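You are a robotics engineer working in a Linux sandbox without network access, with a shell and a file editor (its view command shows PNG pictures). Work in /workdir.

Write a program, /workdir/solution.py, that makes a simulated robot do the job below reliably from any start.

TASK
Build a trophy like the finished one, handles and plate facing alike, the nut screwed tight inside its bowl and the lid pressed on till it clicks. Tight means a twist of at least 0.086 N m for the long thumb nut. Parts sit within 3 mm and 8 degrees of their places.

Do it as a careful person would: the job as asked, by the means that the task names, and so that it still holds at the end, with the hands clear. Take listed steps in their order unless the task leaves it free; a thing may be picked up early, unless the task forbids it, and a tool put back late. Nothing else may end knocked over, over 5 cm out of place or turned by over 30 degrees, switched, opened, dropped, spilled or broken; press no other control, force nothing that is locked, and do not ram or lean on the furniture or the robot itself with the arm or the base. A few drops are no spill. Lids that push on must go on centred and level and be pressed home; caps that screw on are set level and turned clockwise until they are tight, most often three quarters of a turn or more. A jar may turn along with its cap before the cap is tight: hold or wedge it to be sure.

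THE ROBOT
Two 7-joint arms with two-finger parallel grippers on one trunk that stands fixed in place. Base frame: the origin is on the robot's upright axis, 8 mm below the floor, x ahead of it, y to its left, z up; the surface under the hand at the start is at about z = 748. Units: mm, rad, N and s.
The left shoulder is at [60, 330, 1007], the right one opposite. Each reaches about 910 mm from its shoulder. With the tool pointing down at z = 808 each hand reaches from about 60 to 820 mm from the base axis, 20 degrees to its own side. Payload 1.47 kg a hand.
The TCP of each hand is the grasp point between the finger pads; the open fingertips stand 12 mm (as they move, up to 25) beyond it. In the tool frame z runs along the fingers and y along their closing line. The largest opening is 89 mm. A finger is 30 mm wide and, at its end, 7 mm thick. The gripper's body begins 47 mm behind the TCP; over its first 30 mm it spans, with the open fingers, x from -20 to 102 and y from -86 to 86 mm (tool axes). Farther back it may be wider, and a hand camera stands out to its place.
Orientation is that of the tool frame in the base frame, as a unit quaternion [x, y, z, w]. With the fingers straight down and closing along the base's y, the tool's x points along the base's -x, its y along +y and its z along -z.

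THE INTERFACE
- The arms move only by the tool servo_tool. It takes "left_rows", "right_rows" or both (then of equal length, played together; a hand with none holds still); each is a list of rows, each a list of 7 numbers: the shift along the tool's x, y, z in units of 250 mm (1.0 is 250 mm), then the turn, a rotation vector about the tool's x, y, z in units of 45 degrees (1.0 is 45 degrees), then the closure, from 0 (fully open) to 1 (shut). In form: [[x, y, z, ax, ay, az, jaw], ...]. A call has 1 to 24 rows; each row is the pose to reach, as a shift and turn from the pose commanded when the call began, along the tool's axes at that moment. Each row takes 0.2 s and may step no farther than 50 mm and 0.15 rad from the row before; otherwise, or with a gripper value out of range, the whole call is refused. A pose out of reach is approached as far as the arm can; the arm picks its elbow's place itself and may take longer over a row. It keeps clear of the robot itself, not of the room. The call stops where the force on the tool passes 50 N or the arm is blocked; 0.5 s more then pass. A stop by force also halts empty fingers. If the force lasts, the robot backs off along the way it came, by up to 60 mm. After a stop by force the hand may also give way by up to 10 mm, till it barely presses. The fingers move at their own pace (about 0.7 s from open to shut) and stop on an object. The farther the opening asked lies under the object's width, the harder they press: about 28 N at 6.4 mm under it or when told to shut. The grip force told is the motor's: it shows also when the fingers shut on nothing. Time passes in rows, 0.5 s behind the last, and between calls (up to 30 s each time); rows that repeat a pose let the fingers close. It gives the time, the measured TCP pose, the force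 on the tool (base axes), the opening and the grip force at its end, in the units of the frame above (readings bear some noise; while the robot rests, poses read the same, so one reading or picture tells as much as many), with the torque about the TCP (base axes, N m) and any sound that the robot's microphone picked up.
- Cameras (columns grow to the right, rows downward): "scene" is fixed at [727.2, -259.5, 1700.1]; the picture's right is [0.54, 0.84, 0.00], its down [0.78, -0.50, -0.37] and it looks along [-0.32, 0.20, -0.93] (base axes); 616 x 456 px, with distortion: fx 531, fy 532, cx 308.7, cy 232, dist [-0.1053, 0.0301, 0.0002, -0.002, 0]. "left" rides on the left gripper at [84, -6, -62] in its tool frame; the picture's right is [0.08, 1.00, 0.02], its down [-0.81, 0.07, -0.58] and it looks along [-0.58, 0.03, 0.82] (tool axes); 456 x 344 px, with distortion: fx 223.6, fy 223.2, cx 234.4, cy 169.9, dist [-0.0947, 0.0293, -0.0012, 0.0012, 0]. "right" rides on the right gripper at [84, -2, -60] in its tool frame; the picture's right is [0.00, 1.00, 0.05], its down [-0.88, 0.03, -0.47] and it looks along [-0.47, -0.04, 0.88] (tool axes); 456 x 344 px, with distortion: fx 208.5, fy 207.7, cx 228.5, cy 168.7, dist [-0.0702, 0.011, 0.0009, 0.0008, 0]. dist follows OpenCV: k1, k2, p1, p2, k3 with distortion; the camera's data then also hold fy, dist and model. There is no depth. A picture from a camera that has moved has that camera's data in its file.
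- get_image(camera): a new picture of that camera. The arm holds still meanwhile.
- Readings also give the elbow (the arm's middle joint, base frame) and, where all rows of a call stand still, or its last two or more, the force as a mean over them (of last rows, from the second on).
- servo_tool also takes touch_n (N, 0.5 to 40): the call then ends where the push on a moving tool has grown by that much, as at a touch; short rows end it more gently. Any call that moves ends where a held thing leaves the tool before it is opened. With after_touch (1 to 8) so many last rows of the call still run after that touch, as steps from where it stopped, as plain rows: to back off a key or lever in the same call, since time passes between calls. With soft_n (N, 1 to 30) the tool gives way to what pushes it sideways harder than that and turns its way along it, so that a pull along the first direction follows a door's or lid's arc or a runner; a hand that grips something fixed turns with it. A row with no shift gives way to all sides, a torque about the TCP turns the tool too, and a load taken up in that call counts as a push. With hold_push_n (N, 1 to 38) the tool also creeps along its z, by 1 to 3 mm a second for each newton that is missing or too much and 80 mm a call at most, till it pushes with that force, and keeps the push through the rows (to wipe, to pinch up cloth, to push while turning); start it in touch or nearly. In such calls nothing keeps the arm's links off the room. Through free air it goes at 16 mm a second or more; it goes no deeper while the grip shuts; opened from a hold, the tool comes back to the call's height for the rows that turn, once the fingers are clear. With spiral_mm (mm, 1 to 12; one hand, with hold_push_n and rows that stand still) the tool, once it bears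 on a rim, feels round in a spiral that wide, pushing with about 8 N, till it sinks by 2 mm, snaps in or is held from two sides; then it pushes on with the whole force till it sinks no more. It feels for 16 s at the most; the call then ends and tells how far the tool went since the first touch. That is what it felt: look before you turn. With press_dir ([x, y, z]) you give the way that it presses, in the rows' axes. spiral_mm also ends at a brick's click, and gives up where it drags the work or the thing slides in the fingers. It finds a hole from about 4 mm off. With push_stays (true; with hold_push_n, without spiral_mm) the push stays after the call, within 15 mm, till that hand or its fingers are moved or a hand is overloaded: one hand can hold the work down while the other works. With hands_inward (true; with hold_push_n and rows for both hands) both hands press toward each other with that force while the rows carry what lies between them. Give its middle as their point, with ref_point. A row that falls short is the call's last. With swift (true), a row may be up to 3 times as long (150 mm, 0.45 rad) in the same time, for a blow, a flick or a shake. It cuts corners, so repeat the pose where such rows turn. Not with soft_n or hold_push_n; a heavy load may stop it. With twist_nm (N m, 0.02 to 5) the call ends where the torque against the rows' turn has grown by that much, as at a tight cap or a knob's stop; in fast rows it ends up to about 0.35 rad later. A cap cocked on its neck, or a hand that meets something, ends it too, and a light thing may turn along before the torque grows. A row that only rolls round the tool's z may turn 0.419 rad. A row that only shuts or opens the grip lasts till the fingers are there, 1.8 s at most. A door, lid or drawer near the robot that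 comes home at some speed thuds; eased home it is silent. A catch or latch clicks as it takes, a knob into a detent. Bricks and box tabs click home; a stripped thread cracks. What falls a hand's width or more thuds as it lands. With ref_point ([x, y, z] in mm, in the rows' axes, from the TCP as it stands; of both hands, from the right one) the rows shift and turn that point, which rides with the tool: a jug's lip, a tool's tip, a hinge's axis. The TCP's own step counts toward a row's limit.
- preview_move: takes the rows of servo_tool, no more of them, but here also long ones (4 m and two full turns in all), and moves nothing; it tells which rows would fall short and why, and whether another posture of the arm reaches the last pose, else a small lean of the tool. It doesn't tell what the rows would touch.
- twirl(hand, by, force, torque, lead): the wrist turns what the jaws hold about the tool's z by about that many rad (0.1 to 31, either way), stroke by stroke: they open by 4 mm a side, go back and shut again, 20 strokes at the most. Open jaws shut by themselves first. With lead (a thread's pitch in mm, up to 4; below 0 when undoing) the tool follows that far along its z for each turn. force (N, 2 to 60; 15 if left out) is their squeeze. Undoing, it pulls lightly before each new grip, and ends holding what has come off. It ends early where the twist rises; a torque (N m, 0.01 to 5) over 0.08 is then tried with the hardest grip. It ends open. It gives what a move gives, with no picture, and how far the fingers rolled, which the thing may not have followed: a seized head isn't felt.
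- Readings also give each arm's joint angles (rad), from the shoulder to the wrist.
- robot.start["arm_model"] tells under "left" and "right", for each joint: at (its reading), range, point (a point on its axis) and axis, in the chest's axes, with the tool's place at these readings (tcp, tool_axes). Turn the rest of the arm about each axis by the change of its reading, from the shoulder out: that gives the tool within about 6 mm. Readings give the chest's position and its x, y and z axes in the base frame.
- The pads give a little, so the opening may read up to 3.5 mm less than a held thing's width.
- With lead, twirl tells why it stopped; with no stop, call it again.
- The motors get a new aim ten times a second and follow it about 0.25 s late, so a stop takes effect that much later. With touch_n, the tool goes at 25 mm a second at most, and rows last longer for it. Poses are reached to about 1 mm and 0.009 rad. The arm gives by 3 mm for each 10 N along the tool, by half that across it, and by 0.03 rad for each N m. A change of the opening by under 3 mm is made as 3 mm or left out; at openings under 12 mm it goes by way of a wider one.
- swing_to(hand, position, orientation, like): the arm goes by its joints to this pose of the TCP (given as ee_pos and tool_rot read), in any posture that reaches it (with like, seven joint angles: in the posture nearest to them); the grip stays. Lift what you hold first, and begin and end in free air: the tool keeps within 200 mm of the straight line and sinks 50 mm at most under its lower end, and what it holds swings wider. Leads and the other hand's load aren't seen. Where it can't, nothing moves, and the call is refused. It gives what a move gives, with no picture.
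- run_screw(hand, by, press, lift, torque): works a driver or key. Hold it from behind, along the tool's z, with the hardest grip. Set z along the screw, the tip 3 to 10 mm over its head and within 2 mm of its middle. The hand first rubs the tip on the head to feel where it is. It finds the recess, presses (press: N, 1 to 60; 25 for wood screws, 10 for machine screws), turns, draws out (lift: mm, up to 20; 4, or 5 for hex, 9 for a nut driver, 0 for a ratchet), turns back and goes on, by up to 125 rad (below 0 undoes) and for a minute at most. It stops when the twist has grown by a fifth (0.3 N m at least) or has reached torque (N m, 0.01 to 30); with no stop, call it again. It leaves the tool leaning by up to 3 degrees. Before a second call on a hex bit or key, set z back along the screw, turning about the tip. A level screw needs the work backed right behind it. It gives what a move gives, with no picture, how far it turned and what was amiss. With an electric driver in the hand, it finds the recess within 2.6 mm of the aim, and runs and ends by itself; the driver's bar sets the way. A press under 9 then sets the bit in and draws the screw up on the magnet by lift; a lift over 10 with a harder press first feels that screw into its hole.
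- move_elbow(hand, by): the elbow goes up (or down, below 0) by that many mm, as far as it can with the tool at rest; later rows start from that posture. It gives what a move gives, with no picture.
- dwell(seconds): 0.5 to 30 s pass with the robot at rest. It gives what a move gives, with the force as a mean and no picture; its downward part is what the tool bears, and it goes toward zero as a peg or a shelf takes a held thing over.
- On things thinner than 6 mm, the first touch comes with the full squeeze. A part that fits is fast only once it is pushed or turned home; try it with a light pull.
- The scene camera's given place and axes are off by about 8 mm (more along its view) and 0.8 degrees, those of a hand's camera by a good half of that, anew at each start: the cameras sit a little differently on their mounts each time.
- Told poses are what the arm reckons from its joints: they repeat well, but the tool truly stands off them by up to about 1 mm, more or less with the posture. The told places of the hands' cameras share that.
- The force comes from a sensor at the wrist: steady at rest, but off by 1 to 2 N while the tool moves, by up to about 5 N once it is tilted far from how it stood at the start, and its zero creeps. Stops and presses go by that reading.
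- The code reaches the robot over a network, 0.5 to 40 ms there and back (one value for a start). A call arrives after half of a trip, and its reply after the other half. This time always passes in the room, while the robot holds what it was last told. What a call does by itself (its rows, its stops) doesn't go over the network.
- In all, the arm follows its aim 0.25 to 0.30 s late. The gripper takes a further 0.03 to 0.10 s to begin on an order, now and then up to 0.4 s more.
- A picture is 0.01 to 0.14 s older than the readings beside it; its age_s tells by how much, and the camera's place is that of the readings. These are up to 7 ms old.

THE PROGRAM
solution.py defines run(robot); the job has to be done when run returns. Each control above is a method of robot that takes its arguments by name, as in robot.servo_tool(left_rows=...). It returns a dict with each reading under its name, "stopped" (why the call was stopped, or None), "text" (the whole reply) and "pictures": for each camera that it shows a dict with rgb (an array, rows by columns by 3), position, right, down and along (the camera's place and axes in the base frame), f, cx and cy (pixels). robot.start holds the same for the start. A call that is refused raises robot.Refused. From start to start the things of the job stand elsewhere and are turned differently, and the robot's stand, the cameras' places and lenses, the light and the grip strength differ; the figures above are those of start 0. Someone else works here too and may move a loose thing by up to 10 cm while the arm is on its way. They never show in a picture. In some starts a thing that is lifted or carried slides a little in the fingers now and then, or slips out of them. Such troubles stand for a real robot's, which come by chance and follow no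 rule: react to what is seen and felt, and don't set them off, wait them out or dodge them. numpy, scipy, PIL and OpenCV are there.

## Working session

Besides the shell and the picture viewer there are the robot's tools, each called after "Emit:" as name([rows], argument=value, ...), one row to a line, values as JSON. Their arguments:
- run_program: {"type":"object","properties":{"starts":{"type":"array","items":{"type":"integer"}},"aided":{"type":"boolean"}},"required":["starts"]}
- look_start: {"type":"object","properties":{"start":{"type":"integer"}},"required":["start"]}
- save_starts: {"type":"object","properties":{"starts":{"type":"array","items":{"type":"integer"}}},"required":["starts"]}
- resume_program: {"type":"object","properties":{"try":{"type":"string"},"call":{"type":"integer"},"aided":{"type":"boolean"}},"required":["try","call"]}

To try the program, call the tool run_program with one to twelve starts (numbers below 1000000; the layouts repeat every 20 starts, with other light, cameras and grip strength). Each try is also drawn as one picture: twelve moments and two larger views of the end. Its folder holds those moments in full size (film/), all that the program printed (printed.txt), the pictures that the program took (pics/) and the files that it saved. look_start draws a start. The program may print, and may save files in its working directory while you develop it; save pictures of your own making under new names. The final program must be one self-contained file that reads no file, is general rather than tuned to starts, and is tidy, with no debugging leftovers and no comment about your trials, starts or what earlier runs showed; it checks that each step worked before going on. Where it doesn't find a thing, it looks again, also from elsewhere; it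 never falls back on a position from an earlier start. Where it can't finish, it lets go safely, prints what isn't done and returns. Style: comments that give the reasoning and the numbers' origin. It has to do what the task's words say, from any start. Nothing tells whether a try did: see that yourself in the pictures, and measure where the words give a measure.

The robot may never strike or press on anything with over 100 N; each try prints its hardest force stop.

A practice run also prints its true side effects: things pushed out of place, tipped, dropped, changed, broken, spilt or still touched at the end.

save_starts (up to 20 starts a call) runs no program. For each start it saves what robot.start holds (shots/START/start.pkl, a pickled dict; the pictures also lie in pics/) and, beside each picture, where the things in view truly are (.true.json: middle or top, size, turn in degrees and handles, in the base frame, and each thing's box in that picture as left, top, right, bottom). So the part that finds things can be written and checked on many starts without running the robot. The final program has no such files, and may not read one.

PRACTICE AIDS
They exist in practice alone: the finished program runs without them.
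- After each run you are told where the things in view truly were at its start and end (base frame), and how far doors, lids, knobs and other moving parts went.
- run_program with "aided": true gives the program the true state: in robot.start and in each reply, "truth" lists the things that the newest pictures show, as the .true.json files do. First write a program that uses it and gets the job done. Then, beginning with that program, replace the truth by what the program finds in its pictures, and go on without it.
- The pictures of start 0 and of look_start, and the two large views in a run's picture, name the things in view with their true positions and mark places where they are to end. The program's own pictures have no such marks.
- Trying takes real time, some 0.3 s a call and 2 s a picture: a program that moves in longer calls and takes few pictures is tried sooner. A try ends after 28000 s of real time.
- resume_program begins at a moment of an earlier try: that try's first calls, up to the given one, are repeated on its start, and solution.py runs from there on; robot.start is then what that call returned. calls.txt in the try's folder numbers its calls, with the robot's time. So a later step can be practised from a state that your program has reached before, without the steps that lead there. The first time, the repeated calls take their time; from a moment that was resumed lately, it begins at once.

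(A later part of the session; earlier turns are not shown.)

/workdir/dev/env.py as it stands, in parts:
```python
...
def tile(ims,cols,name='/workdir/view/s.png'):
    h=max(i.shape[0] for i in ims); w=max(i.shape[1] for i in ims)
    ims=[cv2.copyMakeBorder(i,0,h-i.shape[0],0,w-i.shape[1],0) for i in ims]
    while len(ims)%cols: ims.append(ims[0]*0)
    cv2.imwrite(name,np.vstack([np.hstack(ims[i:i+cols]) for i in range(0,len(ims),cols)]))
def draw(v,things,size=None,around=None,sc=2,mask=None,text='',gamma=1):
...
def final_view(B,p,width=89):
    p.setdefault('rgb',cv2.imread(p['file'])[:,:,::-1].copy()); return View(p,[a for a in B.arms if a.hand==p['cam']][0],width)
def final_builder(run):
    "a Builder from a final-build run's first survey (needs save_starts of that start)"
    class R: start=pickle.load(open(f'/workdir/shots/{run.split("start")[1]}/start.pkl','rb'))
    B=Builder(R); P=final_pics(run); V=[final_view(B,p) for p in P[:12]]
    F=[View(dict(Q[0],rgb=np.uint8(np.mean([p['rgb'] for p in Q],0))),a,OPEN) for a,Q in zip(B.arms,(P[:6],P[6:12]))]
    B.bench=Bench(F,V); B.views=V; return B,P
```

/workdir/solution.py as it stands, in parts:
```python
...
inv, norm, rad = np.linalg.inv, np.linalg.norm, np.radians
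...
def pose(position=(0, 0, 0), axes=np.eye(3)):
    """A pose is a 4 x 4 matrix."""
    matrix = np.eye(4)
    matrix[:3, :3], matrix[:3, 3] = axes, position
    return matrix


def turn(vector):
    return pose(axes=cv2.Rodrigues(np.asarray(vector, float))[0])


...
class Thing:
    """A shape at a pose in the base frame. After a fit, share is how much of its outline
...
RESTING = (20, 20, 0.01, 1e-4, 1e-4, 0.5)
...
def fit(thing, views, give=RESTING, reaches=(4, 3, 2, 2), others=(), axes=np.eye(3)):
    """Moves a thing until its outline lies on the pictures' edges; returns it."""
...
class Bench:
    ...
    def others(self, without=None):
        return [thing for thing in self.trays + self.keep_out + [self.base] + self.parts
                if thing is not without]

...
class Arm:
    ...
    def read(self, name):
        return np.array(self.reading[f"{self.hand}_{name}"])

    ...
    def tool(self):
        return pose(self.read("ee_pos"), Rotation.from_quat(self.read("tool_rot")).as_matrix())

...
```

Emit:
run_program(starts=[410,411,412,413,414,415,416,417,418,419,424,425])

```text
start 410: the program ran to its end; ended at 663 s after 278 calls; force stops 0; side effects: none; picture: runs/046_start410/film.png
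truly, at the start (base frame, mm): marble trophy base middle [460.0, -45.0, 812.0], turned -165.0 degrees; trophy plate middle [502.0, -315.0, 758.0], turned 102.0 degrees; trophy plinth middle [503.0, -231.0, 749.0], turned 65.0 degrees; trophy collar middle [436.0, -170.0, 746.0], turned 29.0 degrees; trophy column middle [412.0, -265.0, 763.0], turned -72.0 degrees; trophy collar middle [443.0, 185.0, 746.0], turned -154.0 degrees; trophy stem middle [469.0, 120.0, 754.0], turned -162.0 degrees; trophy bowl middle [506.0, 219.0, 760.0], turned -130.0 degrees; long thumb nut middle [595.0, -416.0, 746.0], turned 178.0 degrees; star lid middle [539.0, 124.0, 772.0], turned 165.0 degrees; blue trophy parts tray middle [500.0, 156.0, 745.0], turned -73.0 degrees; red trophy parts tray middle [472.0, -252.0, 747.0], turned -106.0 degrees
truly, at the end (base frame, mm): marble trophy base middle [460.0, -46.0, 812.0], turned -164.0 degrees; trophy plate middle [448.0, -5.0, 784.0], turned -165.0 degrees; trophy plinth middle [464.0, -60.0, 775.0], turned 105.0 degrees; trophy collar middle [465.0, -59.0, 835.0], turned -22.0 degrees; trophy column middle [464.0, -60.0, 810.0], turned 124.0 degrees; trophy collar middle [464.0, -60.0, 786.0], turned -72.0 degrees; trophy stem middle [464.0, -59.0, 851.0], turned 111.0 degrees; trophy bowl middle [464.0, -60.0, 881.0], turned 15.0 degrees; long thumb nut middle [464.0, -59.0, 894.0], turned 95.0 degrees; star lid middle [464.0, -60.0, 924.0], turned -164.0 degrees; finished trophy middle [605.0, 421.0, 846.0], turned -115.0 degrees
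The trophy is built: the nut is tight and the lid has clicked.

start 411: the program ran to its end; ended at 732 s after 313 calls; force stops 0; side effects: none; picture: runs/046_start411/film.png
truly, at the start (base frame, mm): marble trophy base middle [548.0, -127.0, 808.0], turned -1.0 degrees; trophy plate middle [625.0, -394.0, 754.0], turned -11.0 degrees; trophy plinth middle [624.0, -292.0, 745.0], turned -85.0 degrees; trophy collar middle [562.0, -267.0, 742.0], turned 96.0 degrees; trophy column middle [560.0, -354.0, 759.0], turned 39.0 degrees; trophy collar middle [531.0, 133.0, 742.0], turned -96.0 degrees; trophy stem middle [515.0, 78.0, 750.0], turned 60.0 degrees; trophy bowl middle [616.0, 138.0, 756.0], turned 70.0 degrees; long thumb nut middle [601.0, -500.0, 742.0], turned 112.0 degrees; star lid middle [594.0, 8.0, 768.0], turned -34.0 degrees; blue trophy parts tray middle [572.0, 73.0, 741.0], turned -97.0 degrees; red trophy parts tray middle [592.0, -329.0, 743.0], turned -97.0 degrees; blunt pencil middle [667.0, -658.0, 738.0], turned 67.0 degrees; paint brush middle [716.0, -364.0, 739.0], turned 89.0 degrees; blunt pencil middle [731.0, -641.0, 738.0], turned 83.0 degrees; paint brush middle [770.0, -338.0, 739.0], turned 89.0 degrees
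truly, at the end (base frame, mm): marble trophy base middle [548.0, -126.0, 808.0], turned -1.0 degrees; trophy plate middle [548.0, -168.0, 780.0], turned -1.0 degrees; trophy plinth middle [548.0, -112.0, 771.0], turned -91.0 degrees; trophy collar middle [548.0, -112.0, 782.0], turned 152.0 degrees; trophy column middle [548.0, -112.0, 807.0], turned -9.0 degrees; trophy collar middle [548.0, -112.0, 832.0], turned -81.0 degrees; trophy stem middle [548.0, -112.0, 848.0], turned 82.0 degrees; trophy bowl middle [549.0, -113.0, 878.0], turned -1.0 degrees; long thumb nut middle [548.0, -112.0, 891.0], turned 15.0 degrees; star lid middle [549.0, -113.0, 920.0], turned 179.0 degrees
Setback with the nut: the nut isn't where it was
The trophy is built: the nut is tight and the lid has clicked.

start 412: the program ran to its end; ended at 737 s after 321 calls; force stops 0; side effects: none; picture: runs/046_start412/film.png
truly, at the start (base frame, mm): marble trophy base middle [555.0, 123.0, 818.0], turned -152.0 degrees; trophy plate middle [503.0, 311.0, 764.0], turned -83.0 degrees; trophy plinth middle [462.0, 402.0, 755.0], turned 28.0 degrees; trophy collar middle [411.0, 359.0, 752.0], turned -164.0 degrees; trophy column middle [447.0, 283.0, 769.0], turned -131.0 degrees; trophy collar middle [406.0, -52.0, 752.0], turned -28.0 degrees; trophy stem middle [451.0, -146.0, 760.0], turned -72.0 degrees; trophy bowl middle [482.0, -50.0, 766.0], turned 142.0 degrees; long thumb nut middle [537.0, -113.0, 756.0], turned 31.0 degrees; star lid middle [570.0, -228.0, 774.0], turned -73.0 degrees; red trophy parts tray middle [470.0, 322.0, 753.0], turned -61.0 degrees; blue trophy parts tray middle [485.0, -100.0, 751.0], turned -70.0 degrees; finished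 trophy middle [465.0, 567.0, 852.0], turned -109.0 degrees; award card middle [739.0, 199.0, 746.0], turned -78.0 degrees; award card middle [739.0, 199.0, 745.0], turned -80.0 degrees; award card middle [739.0, 199.0, 744.0], turned -82.0 degrees
truly, at the end (base frame, mm): marble trophy base middle [556.0, 123.0, 818.0], turned -152.0 degrees; trophy plate middle [536.0, 160.0, 790.0], turned -152.0 degrees; trophy plinth middle [563.0, 110.0, 781.0], turned -152.0 degrees; trophy collar middle [563.0, 110.0, 792.0], turned -129.0 degrees; trophy bowl middle [563.0, 110.0, 888.0], turned 29.0 degrees; star lid middle [563.0, 110.0, 930.0], turned 29.0 degrees; finished trophy middle [465.0, 567.0, 852.0], turned -109.0 degrees; red trophy parts tray middle [470.0, 322.0, 753.0], turned -61.0 degrees
truly, parts that move: glue gun stand switch turns from -12 (shut) to 12 (open) degrees: -12 at the start, -12 to -12 on the way, -12 at the end; sharpener crank turns from 0 (shut) to 360 (open) degrees: -0 at the start, -0 to -0 on the way, -0 at the end
The trophy is built: the nut is tight and the lid has clicked.

start 413: the program ran to its end; ended at 720 s after 311 calls; force stops 0; side effects: none; picture: runs/046_start413/film.png
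truly, at the start (base frame, mm): marble trophy base middle [609.0, -8.0, 817.0], turned 75.0 degrees; trophy plate middle [497.0, -158.0, 762.0], turned 77.0 degrees; trophy plinth middle [514.0, -286.0, 753.0], turned -29.0 degrees; trophy collar middle [595.0, -245.0, 750.0], turned -144.0 degrees; trophy column middle [586.0, -184.0, 767.0], turned 142.0 degrees; trophy collar middle [508.0, 141.0, 750.0], turned -164.0 degrees; trophy stem middle [549.0, 224.0, 758.0], turned 166.0 degrees; trophy bowl middle [442.0, 180.0, 764.0], turned 167.0 degrees; long thumb nut middle [610.0, -334.0, 750.0], turned 29.0 degrees; star lid middle [482.0, 260.0, 777.0], turned 91.0 degrees; blue trophy parts tray middle [509.0, 216.0, 749.0], turned 76.0 degrees; finished trophy middle [557.0, 394.0, 851.0], turned -104.0 degrees; red trophy parts tray middle [544.0, -218.0, 751.0], turned 99.0 degrees; award card middle [800.0, 39.0, 744.0], turned -83.0 degrees; greeting card middle [733.0, 278.0, 743.0], turned -100.0 degrees; award card middle [800.0, 39.0, 743.0], turned -85.0 degrees
truly, at the end (base frame, mm): marble trophy base middle [609.0, -7.0, 817.0], turned 74.0 degrees; trophy plate middle [649.0, -19.0, 788.0], turned 74.0 degrees; trophy plinth middle [596.0, -3.0, 779.0], turned 74.0 degrees; trophy collar middle [596.0, -3.0, 790.0], turned -178.0 degrees; trophy column middle [596.0, -3.0, 815.0], turned -142.0 degrees; trophy collar middle [596.0, -4.0, 840.0], turned -167.0 degrees; trophy stem middle [596.0, -4.0, 856.0], turned -112.0 degrees; trophy bowl middle [596.0, -4.0, 886.0], turned 73.0 degrees; star lid middle [596.0, -4.0, 929.0], turned 74.0 degrees; finished trophy middle [557.0, 394.0, 851.0], turned -104.0 degrees
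The trophy is built: the nut is tight and the lid has clicked.

start 414: the program ran to its end; ended at 640 s after 275 calls; force stops 0; side effects: none; picture: runs/046_start414/film.png
truly, at the start (base frame, mm): marble trophy base middle [501.0, 15.0, 821.0], turned -128.0 degrees; trophy plate middle [442.0, -238.0, 767.0], turned 13.0 degrees; trophy plinth middle [488.0, -148.0, 758.0], turned -154.0 degrees; trophy collar middle [415.0, -74.0, 755.0], turned 51.0 degrees; trophy column middle [376.0, -163.0, 772.0], turned 25.0 degrees; trophy collar middle [406.0, 315.0, 755.0], turned -26.0 degrees; trophy stem middle [429.0, 233.0, 763.0], turned -30.0 degrees; trophy bowl middle [479.0, 270.0, 769.0], turned 134.0 degrees; long thumb nut middle [430.0, 190.0, 771.0], turned -11.0 degrees; star lid middle [509.0, 178.0, 781.0], turned -100.0 degrees; red trophy parts tray middle [437.0, -162.0, 756.0], turned -117.0 degrees; blue trophy parts tray middle [459.0, 239.0, 754.0], turned -83.0 degrees; paint brush middle [587.0, -186.0, 752.0], turned 83.0 degrees; paint brush middle [626.0, -170.0, 752.0], turned 88.0 degrees; finished trophy middle [526.0, 493.0, 855.0], turned -101.0 degrees; greeting card middle [680.0, 303.0, 747.0], turned -134.0 degrees
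truly, at the end (base frame, mm): marble trophy base middle [501.0, 15.0, 821.0], turned -128.0 degrees; trophy plate middle [468.0, 41.0, 793.0], turned -128.0 degrees; trophy plinth middle [512.0, 6.0, 784.0], turned -128.0 degrees; trophy collar middle [512.0, 7.0, 844.0], turned 154.0 degrees; trophy column middle [512.0, 7.0, 819.0], turned -102.0 degrees; trophy collar middle [512.0, 7.0, 795.0], turned 24.0 degrees; trophy stem middle [512.0, 7.0, 860.0], turned -165.0 degrees; trophy bowl middle [513.0, 6.0, 890.0], turned 52.0 degrees; star lid middle [513.0, 6.0, 933.0], turned -128.0 degrees; finished trophy middle [526.0, 493.0, 855.0], turned -101.0 degrees; blunt pencil middle [516.0, -416.0, 750.0], turned 124.0 degrees
truly, parts that move: glue gun stand switch turns from -12 (shut) to 12 (open) degrees: -12 at the start, -12 to -12 on the way, -12 at the end; shavings drawer slides from 0 (shut) to 60 (open) mm: 0 at the start, 0 to 0 on the way, 0 at the end; sharpener crank turns from 0 (shut) to 360 (open) degrees: -0 at the start, -0 to -0 on the way, -0 at the end
The trophy is built: the nut is tight and the lid has clicked.

start 415: the program ran to its end; ended at 748 s after 332 calls; force stops 0; side effects: none; picture: runs/046_start415/film.png
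truly, at the start (base frame, mm): marble trophy base middle [567.0, 127.0, 806.0], turned 139.0 degrees; trophy plate middle [445.0, -40.0, 751.0], turned -16.0 degrees; trophy plinth middle [458.0, -129.0, 742.0], turned 76.0 degrees; trophy collar middle [526.0, -126.0, 739.0], turned 95.0 degrees; trophy column middle [522.0, -68.0, 756.0], turned -128.0 degrees; trophy collar middle [523.0, 277.0, 739.0], turned 129.0 degrees; trophy stem middle [491.0, 335.0, 747.0], turned -57.0 degrees; trophy bowl middle [426.0, 261.0, 753.0], turned -147.0 degrees; long thumb nut middle [614.0, -251.0, 739.0], turned 167.0 degrees; star lid middle [524.0, -264.0, 762.0], turned 40.0 degrees; blue trophy parts tray middle [472.0, 320.0, 738.0], turned 104.0 degrees; red trophy parts tray middle [496.0, -95.0, 740.0], turned 91.0 degrees; award card middle [731.0, 180.0, 733.0], turned -77.0 degrees; award card middle [731.0, 180.0, 732.0], turned -79.0 degrees; award card middle [731.0, 180.0, 732.0], turned -81.0 degrees; paint brush middle [654.0, -102.0, 737.0], turned 91.0 degrees
truly, at the end (base frame, mm): marble trophy base middle [567.0, 127.0, 806.0], turned 139.0 degrees; trophy plate middle [595.0, 158.0, 777.0], turned 139.0 degrees; trophy plinth middle [558.0, 116.0, 768.0], turned -131.0 degrees; trophy collar middle [558.0, 116.0, 829.0], turned -180.0 degrees; trophy column middle [558.0, 116.0, 804.0], turned 88.0 degrees; trophy collar middle [558.0, 117.0, 779.0], turned 165.0 degrees; trophy stem middle [558.0, 116.0, 845.0], turned 56.0 degrees; trophy bowl middle [558.0, 116.0, 875.0], turned -41.0 degrees; long thumb nut middle [558.0, 116.0, 888.0], turned 117.0 degrees; star lid middle [558.0, 116.0, 918.0], turned 139.0 degrees; finished trophy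 middle [493.0, 603.0, 840.0], turned -95.0 degrees
truly, parts that move: glue gun stand switch turns from -12 (shut) to 12 (open) degrees: -12 at the start, -12 to -12 on the way, -12 at the end
Setback with the nut: the nut isn't tight yet
The trophy is built: the nut is tight and the lid has clicked.

start 416: the program ran to its end; ended at 672 s after 283 calls; force stops 0; side effects: none; picture: runs/046_start416/film.png
truly, at the start (base frame, mm): marble trophy base middle [465.0, 122.0, 824.0], turned 93.0 degrees; trophy plate middle [495.0, 261.0, 770.0], turned -160.0 degrees; trophy plinth middle [541.0, 355.0, 761.0], turned -165.0 degrees; trophy collar middle [446.0, 398.0, 758.0], turned -87.0 degrees; trophy column middle [427.0, 277.0, 775.0], turned 165.0 degrees; trophy collar middle [491.0, -38.0, 758.0], turned 162.0 degrees; trophy stem middle [486.0, -113.0, 766.0], turned -111.0 degrees; trophy bowl middle [543.0, -84.0, 772.0], turned 167.0 degrees; long thumb nut middle [573.0, -264.0, 758.0], turned -78.0 degrees; star lid middle [555.0, -154.0, 784.0], turned -10.0 degrees; red trophy parts tray middle [486.0, 317.0, 759.0], turned -102.0 degrees; blue trophy parts tray middle [514.0, -114.0, 757.0], turned -95.0 degrees; paint brush middle [673.0, -50.0, 755.0], turned 103.0 degrees; paint brush middle [710.0, -101.0, 755.0], turned 97.0 degrees; finished trophy middle [497.0, 519.0, 858.0], turned -36.0 degrees; wooden door plaque middle [795.0, -44.0, 756.0], turned 123.0 degrees
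truly, at the end (base frame, mm): marble trophy base middle [465.0, 122.0, 824.0], turned 93.0 degrees; trophy plate middle [506.0, 124.0, 796.0], turned 93.0 degrees; trophy plinth middle [450.0, 122.0, 787.0], turned -87.0 degrees; trophy collar middle [451.0, 121.0, 847.0], turned -144.0 degrees; trophy column middle [451.0, 122.0, 822.0], turned -108.0 degrees; trophy collar middle [451.0, 122.0, 798.0], turned -61.0 degrees; trophy stem middle [450.0, 121.0, 863.0], turned 58.0 degrees; trophy bowl middle [451.0, 122.0, 893.0], turned -87.0 degrees; long thumb nut middle [451.0, 122.0, 906.0], turned -93.0 degrees; star lid middle [451.0, 122.0, 936.0], turned 93.0 degrees; finished trophy middle [497.0, 519.0, 858.0], turned -36.0 degrees; red trophy parts tray middle [487.0, 317.0, 759.0], turned -102.0 degrees
The trophy is built: the nut is tight and the lid has clicked.

start 417: the program ran to its end; ended at 788 s after 333 calls; force stops 0; side effects: none; picture: runs/046_start417/film.png
truly, at the start (base frame, mm): marble trophy base middle [563.0, -82.0, 812.0], turned -114.0 degrees; trophy plate middle [556.0, 91.0, 758.0], turned -76.0 degrees; trophy plinth middle [558.0, 184.0, 749.0], turned -5.0 degrees; trophy collar middle [472.0, 171.0, 746.0], turned 75.0 degrees; trophy column middle [512.0, 97.0, 763.0], turned -180.0 degrees; trophy collar middle [397.0, -211.0, 746.0], turned -109.0 degrees; trophy stem middle [384.0, -267.0, 754.0], turned 85.0 degrees; trophy bowl middle [457.0, -246.0, 760.0], turned -77.0 degrees; long thumb nut middle [425.0, -348.0, 750.0], turned 148.0 degrees; star lid middle [471.0, -447.0, 768.0], turned -153.0 degrees; blue trophy parts tray middle [441.0, -273.0, 745.0], turned -98.0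 degrees; red trophy parts tray middle [538.0, 133.0, 747.0], turned -82.0 degrees; paint brush middle [634.0, -355.0, 743.0], turned 81.0 degrees; paint brush middle [663.0, -327.0, 743.0], turned 84.0 degrees; blunt pencil middle [580.0, -573.0, 742.0], turned 70.0 degrees; ink pad middle [753.0, -447.0, 745.0], turned 46.0 degrees
truly, at the end (base frame, mm): marble trophy base middle [566.0, -77.0, 812.0], turned -116.0 degrees; trophy plate middle [528.0, -59.0, 784.0], turned -115.0 degrees; trophy plinth middle [578.0, -84.0, 775.0], turned -116.0 degrees; trophy collar middle [578.0, -84.0, 786.0], turned 163.0 degrees; trophy column middle [578.0, -84.0, 811.0], turned 46.0 degrees; trophy collar middle [578.0, -83.0, 836.0], turned 137.0 degrees; trophy stem middle [578.0, -84.0, 852.0], turned 6.0 degrees; trophy bowl middle [578.0, -84.0, 882.0], turned -116.0 degrees; star lid middle [578.0, -84.0, 924.0], turned -116.0 degrees
Setback with the lid: the lid isn't where it was
The trophy is built: the nut is tight and the lid has clicked.

start 418: the program ran to its end; ended at 1036 s after 466 calls; force stops 0; side effects: none; picture: runs/046_start418/film.png
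truly, at the start (base frame, mm): marble trophy base middle [696.0, -94.0, 805.0], turned -59.0 degrees; trophy plate middle [502.0, -249.0, 751.0], turned -82.0 degrees; trophy plinth middle [497.0, -341.0, 742.0], turned 11.0 degrees; trophy collar middle [587.0, -351.0, 739.0], turned 92.0 degrees; trophy column middle [574.0, -218.0, 756.0], turned 178.0 degrees; trophy collar middle [656.0, 10.0, 739.0], turned -73.0 degrees; trophy stem middle [671.0, 114.0, 747.0], turned -34.0 degrees; trophy bowl middle [582.0, 62.0, 753.0], turned 114.0 degrees; long thumb nut middle [566.0, -477.0, 739.0], turned 120.0 degrees; star lid middle [585.0, 145.0, 765.0], turned -63.0 degrees; red trophy parts tray middle [538.0, -274.0, 740.0], turned 92.0 degrees; blue trophy parts tray middle [622.0, 101.0, 738.0], turned 75.0 degrees; paint brush middle [695.0, -357.0, 736.0], turned 83.0 degrees
truly, at the end (base frame, mm): marble trophy base middle [684.0, -110.0, 805.0], turned -60.0 degrees; trophy plate middle [648.0, -131.0, 777.0], turned -60.0 degrees; trophy plinth middle [697.0, -102.0, 768.0], turned 30.0 degrees; trophy collar middle [697.0, -102.0, 779.0], turned -5.0 degrees; trophy bowl middle [697.0, -103.0, 875.0], turned -60.0 degrees; long thumb nut middle [696.0, -103.0, 888.0], turned -47.0 degrees; star lid middle [697.0, -103.0, 917.0], turned 121.0 degrees
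Setback with the plate: the base isn't where it was
Setback with the plate: the base isn't where it was
Setback with the nut: stopped in row 5 (right hand): the held thing left the tool; the commanded pose is now the measured one
The trophy is built: the nut is tight and the lid has clicked.

start 419: the program ran to its end; ended at 673 s after 291 calls; force stops 0; side effects: none; picture: runs/046_start419/film.png
truly, at the start (base frame, mm): marble trophy base middle [629.0, 160.0, 824.0], turned 53.0 degrees; trophy plate middle [591.0, -9.0, 770.0], turned -150.0 degrees; trophy plinth middle [600.0, -121.0, 761.0], turned 15.0 degrees; trophy collar middle [668.0, -91.0, 758.0], turned 113.0 degrees; trophy column middle [666.0, -25.0, 775.0], turned 60.0 degrees; trophy collar middle [595.0, 328.0, 758.0], turned 158.0 degrees; trophy stem middle [576.0, 391.0, 766.0], turned 169.0 degrees; trophy bowl middle [501.0, 317.0, 772.0], turned -13.0 degrees; long thumb nut middle [564.0, 445.0, 762.0], turned -22.0 degrees; star lid middle [648.0, -218.0, 780.0], turned 34.0 degrees; red trophy parts tray middle [631.0, -63.0, 759.0], turned 103.0 degrees; blue trophy parts tray middle [543.0, 356.0, 757.0], turned 105.0 degrees; paint brush middle [752.0, -59.0, 755.0], turned 97.0 degrees; paint brush middle [788.0, -52.0, 755.0], turned 98.0 degrees
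truly, at the end (base frame, mm): marble trophy base middle [629.0, 160.0, 824.0], turned 53.0 degrees; trophy plate middle [662.0, 135.0, 796.0], turned 53.0 degrees; trophy plinth middle [617.0, 169.0, 787.0], turned -37.0 degrees; trophy collar middle [617.0, 169.0, 798.0], turned 70.0 degrees; trophy column middle [617.0, 169.0, 823.0], turned 112.0 degrees; trophy collar middle [618.0, 169.0, 847.0], turned -149.0 degrees; trophy stem middle [617.0, 169.0, 863.0], turned -124.0 degrees; trophy bowl middle [617.0, 168.0, 893.0], turned 53.0 degrees; long thumb nut middle [617.0, 169.0, 906.0], turned -121.0 degrees; star lid middle [617.0, 168.0, 936.0], turned 53.0 degrees; finished trophy middle [556.0, 615.0, 858.0], turned -24.0 degrees
truly, parts that move: glue gun stand switch turns from -12 (shut) to 12 (open) degrees: -12 at the start, -12 to -12 on the way, -12 at the end
The trophy is built: the nut is tight and the lid has clicked.

start 424: the program ran to its end; ended at 650 s after 274 calls; force stops 0; side effects: none; picture: runs/046_start424/film.png
truly, at the start (base frame, mm): marble trophy base middle [423.0, 71.0, 813.0], turned -130.0 degrees; trophy plate middle [480.0, -185.0, 758.0], turned 14.0 degrees; trophy plinth middle [489.0, -108.0, 749.0], turned 25.0 degrees; trophy collar middle [403.0, -84.0, 746.0], turned -95.0 degrees; trophy column middle [392.0, -183.0, 763.0], turned -162.0 degrees; trophy collar middle [418.0, 365.0, 746.0], turned 161.0 degrees; trophy stem middle [399.0, 294.0, 754.0], turned -82.0 degrees; trophy bowl middle [488.0, 351.0, 760.0], turned 9.0 degrees; long thumb nut middle [439.0, -283.0, 746.0], turned 11.0 degrees; star lid middle [459.0, 269.0, 773.0], turned 84.0 degrees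; red trophy parts tray middle [458.0, -133.0, 747.0], turned -95.0 degrees; paint brush middle [603.0, -123.0, 744.0], turned 91.0 degrees; paint brush middle [641.0, -142.0, 744.0], turned 84.0 degrees; blue trophy parts tray middle [444.0, 309.0, 745.0], turned -104.0 degrees; blunt pencil middle [550.0, -441.0, 742.0], turned 41.0 degrees; wooden door plaque middle [741.0, -95.0, 744.0], turned 118.0 degrees
truly, at the end (base frame, mm): marble trophy base middle [424.0, 71.0, 813.0], turned -130.0 degrees; trophy plate middle [392.0, 97.0, 784.0], turned -130.0 degrees; trophy plinth middle [435.0, 61.0, 775.0], turned -131.0 degrees; trophy collar middle [434.0, 61.0, 786.0], turned -20.0 degrees; trophy column middle [434.0, 61.0, 811.0], turned 68.0 degrees; trophy collar middle [434.0, 61.0, 836.0], turned 67.0 degrees; trophy stem middle [435.0, 61.0, 852.0], turned 170.0 degrees; trophy bowl middle [435.0, 61.0, 882.0], turned -131.0 degrees; star lid middle [435.0, 61.0, 925.0], turned 50.0 degrees; finished trophy middle [539.0, 541.0, 847.0], turned -94.0 degrees; blue trophy parts tray middle [444.0, 309.0, 745.0], turned -104.0 degrees; blunt pencil middle [550.0, -441.0, 742.0], turned 41.0 degrees
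truly, parts that move: glue gun stand switch turns from -12 (shut) to 12 (open) degrees: -12 at the start, -12 to -12 on the way, -12 at the end; shavings drawer slides from 0 (shut) to 60 (open) mm: 0 at the start, 0 to 0 on the way, 0 at the end; sharpener crank turns from 0 (shut) to 360 (open) degrees: -0 at the start, -0 to -0 on the way, -0 at the end
The trophy is built: the nut is tight and the lid has clicked.

start 425: the program ran to its end; ended at 794 s after 336 calls; force stops 0; side effects: none; picture: runs/046_start425/film.png
truly, at the start (base frame, mm): marble trophy base middle [513.0, 73.0, 807.0], turned 11.0 degrees; trophy plate middle [482.0, -158.0, 753.0], turned -53.0 degrees; trophy plinth middle [463.0, -77.0, 744.0], turned -80.0 degrees; trophy collar middle [380.0, -102.0, 741.0], turned 22.0 degrees; trophy column middle [396.0, -152.0, 758.0], turned 7.0 degrees; trophy collar middle [449.0, 353.0, 741.0], turned -71.0 degrees; trophy stem middle [452.0, 261.0, 749.0], turned -172.0 degrees; trophy bowl middle [503.0, 315.0, 755.0], turned 118.0 degrees; long thumb nut middle [436.0, -279.0, 741.0], turned -177.0 degrees; star lid middle [508.0, -304.0, 763.0], turned 159.0 degrees; red trophy parts tray middle [442.0, -122.0, 742.0], turned -82.0 degrees; blue trophy parts tray middle [480.0, 280.0, 740.0], turned -97.0 degrees; paint brush middle [579.0, -219.0, 738.0], turned 99.0 degrees; paint brush middle [630.0, -179.0, 738.0], turned 86.0 degrees; wooden door plaque middle [733.0, -143.0, 739.0], turned 124.0 degrees
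truly, at the end (base frame, mm): marble trophy base middle [513.0, 74.0, 807.0], turned 11.0 degrees; trophy plate middle [522.0, 32.0, 779.0], turned 11.0 degrees; trophy plinth middle [511.0, 87.0, 770.0], turned -79.0 degrees; trophy collar middle [511.0, 87.0, 830.0], turned 85.0 degrees; trophy column middle [511.0, 87.0, 805.0], turned -76.0 degrees; trophy collar middle [510.0, 87.0, 781.0], turned -126.0 degrees; trophy stem middle [510.0, 88.0, 846.0], turned -108.0 degrees; trophy bowl middle [511.0, 87.0, 876.0], turned -169.0 degrees; long thumb nut middle [510.0, 87.0, 889.0], turned -149.0 degrees; star lid middle [511.0, 87.0, 919.0], turned -169.0 degrees; blunt pencil middle [548.0, -464.0, 736.0], turned 58.0 degrees
truly, parts that move: glue gun stand switch turns from -12 (shut) to 12 (open) degrees: -12 at the start, -12 to -12 on the way, -12 at the end; shavings drawer slides from 0 (shut) to 60 (open) mm: 0 at the start, 0 to 0 on the way, 0 at the end; sharpener crank turns from 0 (shut) to 360 (open) degrees: -0 at the start, -0 to -0 on the way, -0 at the end
Setback with the collar: the hand met something on its way to the collar
Setback with the column: stopped in row 4 (left hand): the held thing left the tool; the commanded pose is now the measured one
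The trophy is built: the nut is tight and the lid has clicked.
```

```bash
cd /workdir; grep -n "def tighten" -A48 solution.py; grep -n "twirl" runs/046_start415/calls.txt runs/046_start416/calls.txt | cut -c1-220; cmp solution.py dev/solution_044.py && echo same
```

```text
1654:    def tighten(self, nut, place):
1655-        """Screws the nut down from above, and feels whether it has reached the bowl's floor."""
1656-        base, grip = self.bench.base, grips(nut, nut.pose)[0]
1657-        options = stances(self.bench, self.arms, nut, nut.pose, grip, 25, (16,))
1658-        if not options:
1659-            raise Setback("no hand reaches the nut from above")
1660-        arm = max(options, key=lambda arm: options[arm].merit)
1661-        hold = options[arm].twin @ grip.hold
1662-        self.go(arm, arm.within_reach(raised(nut.pose @ hold, 45)))
1663-        self.find_base(arm.view(), nut)
1664-        home = base.pose @ place @ hold
1665-        gap = self.gap_under_nut(arm, home)
1666-        arm.set_jaws(grip.width + 18)
1667-        arm.lower(home[2, 3] + gap, 4)
1668-        self.shut_on(nut, arm, grip.width)
1669-        arm.push_down(4, [arm.aim] * 5)        # so that the thread catches
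1670-        stiff = arm.twirl(max(gap, 0) + 1.5, TIGHT)
1671-        home[:3, :3] = tool_pose(0, heading(arm.aim[:3, 0]))[:3, :3]      # the wrist has rolled
1672-        gap = self.gap_under_nut(arm, home)
1673-        if stiff and gap > NUT_TRAVEL / 2:
1674-            arm.set_jaws(grip.width + 18)
1675-            arm.lower(home[2, 3] + gap, 4)
1676-            arm.twirl(min(gap - NUT_TRAVEL, 0) - 0.5, 2 * TIGHT)
1677-            arm.set_jaws(grip.width + 18)
1678-            raise Setback("the nut jammed on its thread")
1679-        if not stiff:
1680-            raise Setback("the nut isn't tight yet")
1681-
1682-    @staticmethod
1683-    def gap_under_nut(arm, home):
1684-        """Touches the nut's top with shut fingers; home is the grip on a nut that is down."""
1685-        top = raised(home, SHAPES["nut"].corners[:, 2].max() - GRIPS["nut"][1])
1686-        above = raised(top, NUT_TRAVEL + 8)
1687-        arm.follow([above], 10)
1688-        arm.set_jaws(0)
1689-        arm.lower(top[2, 3] - 5, 1.5)
1690-        gap = arm.aim[2, 3] - top[2, 3] + fingertip(GRIPS["nut"][0]) - fingertip(0)
1691-        arm.follow([above], 10)
1692-        return gap
1693-
1694-    def slide_clear(self, part, arm, hook, shift):
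1695-        """Drags a flat part out of a tray's corner with a fingertip's corner in its hole."""
1696-        above = raised(part.pose @ hook, HOVER)
1697-        self.go(arm, above, self.widest(above, 0))
1698-        self.confirm(part, [arm.view()])
1699-        at, arm.opening = part.pose @ hook, 0
1700-        arm.follow([arm.aim, raised(at, 40)])
1701-        arm.lower(at[2, 3] - 6, 2.5)
1702-        if -5.5 < arm.aim[2, 3] - at[2, 3] < 3:                # a hole takes 2 mm of the corner
runs/046_start415/calls.txt:264:264 566.0 s twirl
runs/046_start415/calls.txt:265:265 633.8 s twirl
runs/046_start415/calls.txt:293:293 686.3 s twirl
runs/046_start416/calls.txt:248:248 526.6 s twirl
runs/046_start416/calls.txt:249:249 593.5 s twirl
runs/046_start416/calls.txt:250:250 616.4 s twirl
same
```

View /workdir/runs/046_start418/film.png

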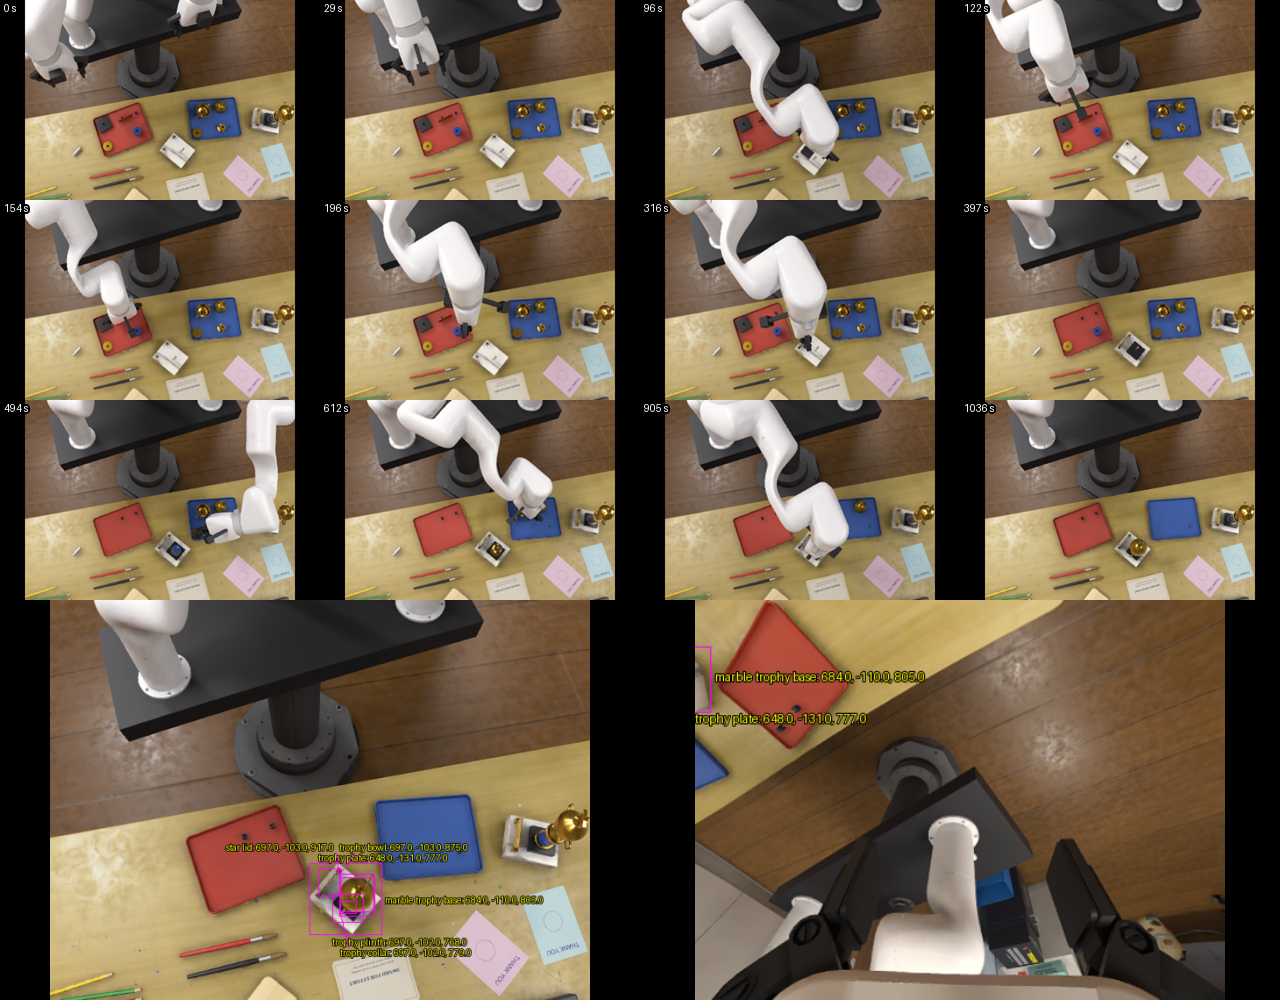

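View /workdir/runs/046_start425/film.png

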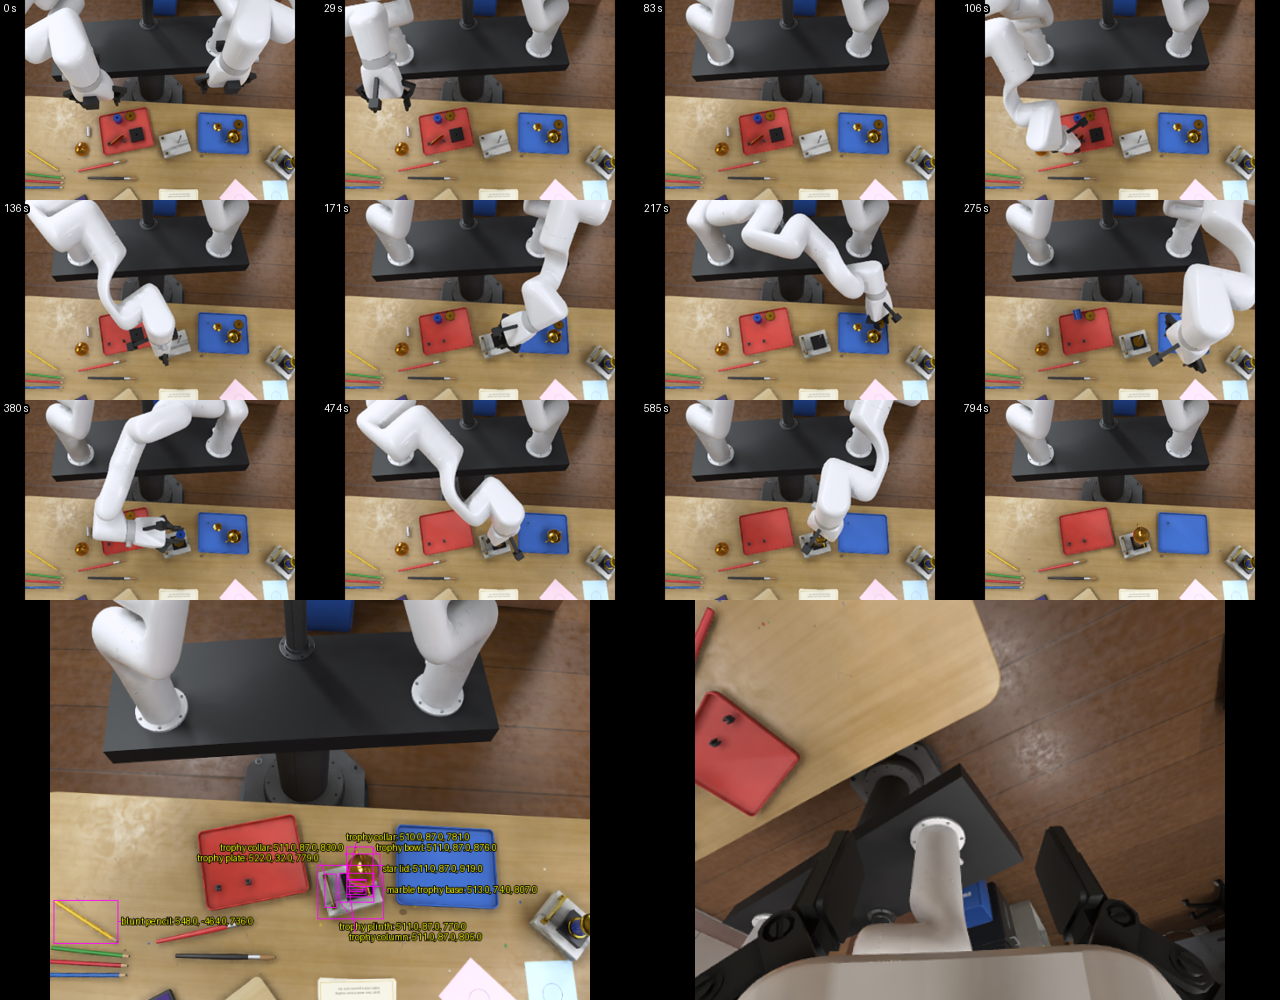

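```bash
cd /workdir; export OMP_NUM_THREADS=1 OPENBLAS_NUM_THREADS=1; grep -n "def mount" -A50 solution.py | cut -d- -f2- ; grep -n "def bring_base_near" -A32 solution.py | cut -d- -f2-
cat > dev/t73.py <<'E'
exec(open('/workdir/dev/env.py').read())
def trace(*a): pass
r='046_start418'; B,P=final_builder(r); b=B.bench
pickle.dump(dict(C=[],table=b.table,arms={a.hand:(a.told_mount,a.mount,a.wood) for a in B.arms},things=[(t.name,t.pose,t.support) for t in b.others()]),open(f'/workdir/dev/cache/x{r}.pkl','wb'))
print(b.base.middle,b.base.support); ims=[]
for i in range(12,56):
    v=final_view(B,P[i],3); t=Thing('base',pose([684,-110,b.table])@turn(rad(-60)*Z))
    if norm(v.tool[:3,3]-t.middle)<190:
        fit(t,[v],RESTING,(8,6,6,4,3,2,2)); print(i,P[i]['file'][-14:],v.tool[:3,3],t.middle,round(t.support,2),round(t.share,2)); ims.append(draw(v,[t],sc=1,text=str(i)))
tile(ims,3)
E
```

```text
1613:    def mount(self, part, move, place):
        """Puts the held part on the trophy. Returns it as it is then seen there, or None."""
        arm = move.arm
        self.thread(part, move, place)
        from_above = arm.aim[2, 2] < -0.8
        if part.name == "lid" and from_above:
            self.press_lid(arm)
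        clear = self.bench.table + entry_height(part.name) + ABOVE + move.hold[2, 3]
        self.let_go(move, clear - arm.aim[2, 3])
        if part.name == "plate" or not from_above:       # this camera would see it badly
            return self.on_trophy(part.name, place)
        arm.set_jaws(self.widest(arm.aim, arm.opening))
        return self.on_trophy(part.name, place, arm.view())

    def press_lid(self, arm):
        """Presses no harder than it takes; such catches need up to about 35 N."""
        for force in (12, 20, 28, 38):
            arm.push_down(force, [arm.aim] * 8)
            if self.clicked:
                return
        arm.heard_click = arm.stuck()          # it may hold without having been heard
        if not self.clicked:
            raise Setback("the lid didn't click")

    def straighten(self, part, seat):
        """Turns a part on the rod to face the right way, and returns whether it did. Of the
        8 degrees allowed, most are kept for the nut, which may turn the stack along."""
        off = skew(part, seat)
        if abs(off) < rad(2.5):
            return False
        goal = part.pose @ turn(-off * Z)
        found = moves(self.bench, self.arms, part, part.pose, HOVER, goal, HOVER)
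        if not found and abs(off) > rad(6):
            raise Setback(f"no hand can turn the {part.name} straight")
        for move in found[:1]:
            self.grasp(part, move, HOVER)
            straight = part.pose @ turn(-skew(part, seat) * Z) @ inv(part.pose) @ move.arm.aim
            move.arm.follow([straight], 2)
            self.let_go(move, HOVER)
        return bool(found)

    def tighten(self, nut, place):
        """Screws the nut down from above, and feels whether it has reached the bowl's floor."""
        base, grip = self.bench.base, grips(nut, nut.pose)[0]
        options = stances(self.bench, self.arms, nut, nut.pose, grip, 25, (16,))
        if not options:
            raise Setback("no hand reaches the nut from above")
        arm = max(options, key=lambda arm: options[arm].merit)
        hold = options[arm].twin @ grip.hold
        self.go(arm, arm.within_reach(raised(nut.pose @ hold, 45)))
        self.find_base(arm.view(), nut)
1741:    def bring_base_near(self):
        """Where no hand would get over the finished top with 10 mm to spare, takes the base
        by its rod and moves it 35 mm nearer, barely off the table."""
        base = self.bench.base
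        top = moved(base.pose, ROD + 220 * Z)
        arm = min(self.arms, key=lambda arm: norm(arm.points[0] - top))
        inward = unit((arm.points[0] - top) * (X + Y))
        if arm.posture(tool_pose(top - 10 * inward, heading(-inward))) is not None:
            return
        shifts = revolved([(35, 0)], 24)
        shift, gaps = roomiest_shift(self.bench, base, shifts[shifts @ inward > 22])
        rest = pose(shift) @ base.pose
        found = moves(self.bench, [arm], base, base.pose, 30, rest, 30)
        if found and gaps[-1] > 2:
            self.grasp(base, found[0], 30)
            down = pose(shift) @ arm.aim       # its 9 N draw the arm down by 3 of the 7 mm
            for at in (raised(arm.aim, 7), raised(down, 7), down):
                arm.servo(between(arm.aim, at, 2))
            base.pose = rest
            self.let_go(found[0], 30)
            self.find_again(base, arm, 0)

    def fetch(self, parts, place, lift):
        """Mounts whichever of these like parts is easiest to take, and returns it as it is
        then seen. Where one move can't do that, it only gets a part to a better spot."""
        bench, name, views = self.bench, parts[0].name, []
        if name == "plate" or (name == "nut" and not parts[0].upright):
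            views = self.inspect(parts[0])
        goal, rise = bench.base.pose @ place, entry_height(name) - place[2, 3] + ABOVE
        plans = [(move, part) for part in parts
                 for move in moves(bench, self.arms, part, part.pose, lift, goal, rise)[:1]]
        if not plans:
            self.make_ready(parts[0], goal, rise, views)
```

Emit:
save_starts(starts=[418,425,411,417])

```text
shots/418: start.pkl, pics/000_scene.true.json, pics/000_right.true.json, pics/000_left.true.json
shots/425: start.pkl, pics/000_scene.true.json, pics/000_right.true.json, pics/000_left.true.json
shots/411: start.pkl, pics/000_scene.true.json, pics/000_right.true.json, pics/000_left.true.json
shots/417: start.pkl, pics/000_scene.true.json, pics/000_right.true.json, pics/000_left.true.json
```

```bash
cd /workdir; export OMP_NUM_THREADS=1 OPENBLAS_NUM_THREADS=1; python3 dev/t73.py;  grep -n "def thread" -A32 solution.py | cut -d- -f2-
```

```text
[695.32 -93.71 805.23] 0.5391340942027976
12 /036_right.png [706.68 -86.47 914.81] [ 684.29 -107.36  805.23] 0.12 0.15
13 /040_right.png [706.36 -86.15 884.43] [ 681.24 -110.4   805.23] 0.18 0.19
14 /050_right.png [ 689.13 -117.14  914.35] [ 687.32 -111.24  805.23] 0.12 0.12
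19 /078_right.png [ 669.81 -144.77  852.81] [ 684.02 -109.77  805.23] 0.09 0.11
20 /093_right.png [ 606.69 -196.31  839.95] [ 684.23 -111.03  805.23] 0.09 0.09
33 /127_right.png [ 723.82 -121.57  915.85] [ 687.34 -110.52  805.23] 0.08 0.08
34 /130_right.png [ 722.89 -121.12  884.06] [ 686.28 -110.96  805.23] 0.08 0.09
35 /139_right.png [ 692.64 -103.42  914.4 ] [ 682.71 -109.61  805.23] 0.72 0.72
40 s/162_left.png [ 638.99 -119.57  850.13] [ 683.51 -109.86  805.23] 0.65 0.67
41 /177_right.png [ 632.89 -143.37  878.13] [ 682.43 -110.17  805.23] 0.58 0.58
46 s/205_left.png [695.11 -99.66 943.51] [ 684.68 -108.56  805.23] 0.49 0.49
47 s/221_left.png [ 695.74 -100.11  943.41] [ 684.74 -109.14  805.23] 0.72 0.73
50 /237_right.png [ 694.33 -101.26  943.26] [ 683.58 -109.94  805.23] 0.43 0.43
51 /248_right.png [ 693.99 -102.04  943.58] [ 683.61 -109.68  805.23] 0.73 0.73
52 /253_right.png [ 568.05 -222.9   858.92] [ 682.31 -108.81  805.23] 0.54 0.54
53 /256_right.png [ 568.41 -222.39  788.63] [ 682.95 -108.8   805.23] 0.61 0.62
54 /262_right.png [692.36 -96.33 968.33] [ 683.35 -110.25  805.23] 0.65 0.65
55 /273_right.png [692.51 -96.84 968.74] [ 683.52 -110.28  805.23] 0.68 0.7
1567:    def thread(self, part, move, place):
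        """Carries the held part over its place, feels it onto the rod or into the slot,
        and lowers it until it bears."""
        arm, base = move.arm, self.bench.base
        entry = entry_height(part.name) - place[2, 3]
        planned = base.pose @ place @ move.twin @ move.hold
        arm.follow(carrying_way(self.bench, part, move, raised(planned, entry + ABOVE)), 30)
        self.arrived = True
        for _ in range(3):
            view = arm.view()
            hold = self.hold_of(part, move, view)
            self.find_base(view, part)
            seat = base.pose @ place @ move.twin @ hold
            lowest = min(seat[2, 3], planned[2, 3])
            arm.follow([raised(seat, entry + SLIDE)], 10)
            arm.lower(lowest + entry - 5, 1.5)                 # slowly where it may strike
            home = self.coax(arm, lowest, seat[2, 3] + SLIDE, shallow=entry < SLIDE)
            if arm.width < 1:
                raise Setback(f"the {part.name} slipped out")
            if arm.aim[2, 3] < lowest - 4.9 and self.done > 1:
                self.count_done(self.done - 1)
                raise Setback(f"nothing bears the {part.name}")
            # The plate can also go down outside its posts, 6 mm across from the slot.
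            across = (arm.aim - seat)[:3, 3] @ base.pose[:3, 1]
            if (home and (part.name != "plate" or abs(across) < 3.5)) or arm.stuck():
                return
            arm.follow([raised(arm.aim, planned[2, 3] + entry + ABOVE - arm.aim[2, 3])], 5)
        raise Setback(f"the {part.name} doesn't go down to its place")

    @staticmethod
    def coax(arm, lowest, highest, shallow):
        """Lowers a part past what it catches on. Returns whether it is home, which is between
        two heights of the hand. A spiral comes last: it drags the trophy once the part is in."""
```

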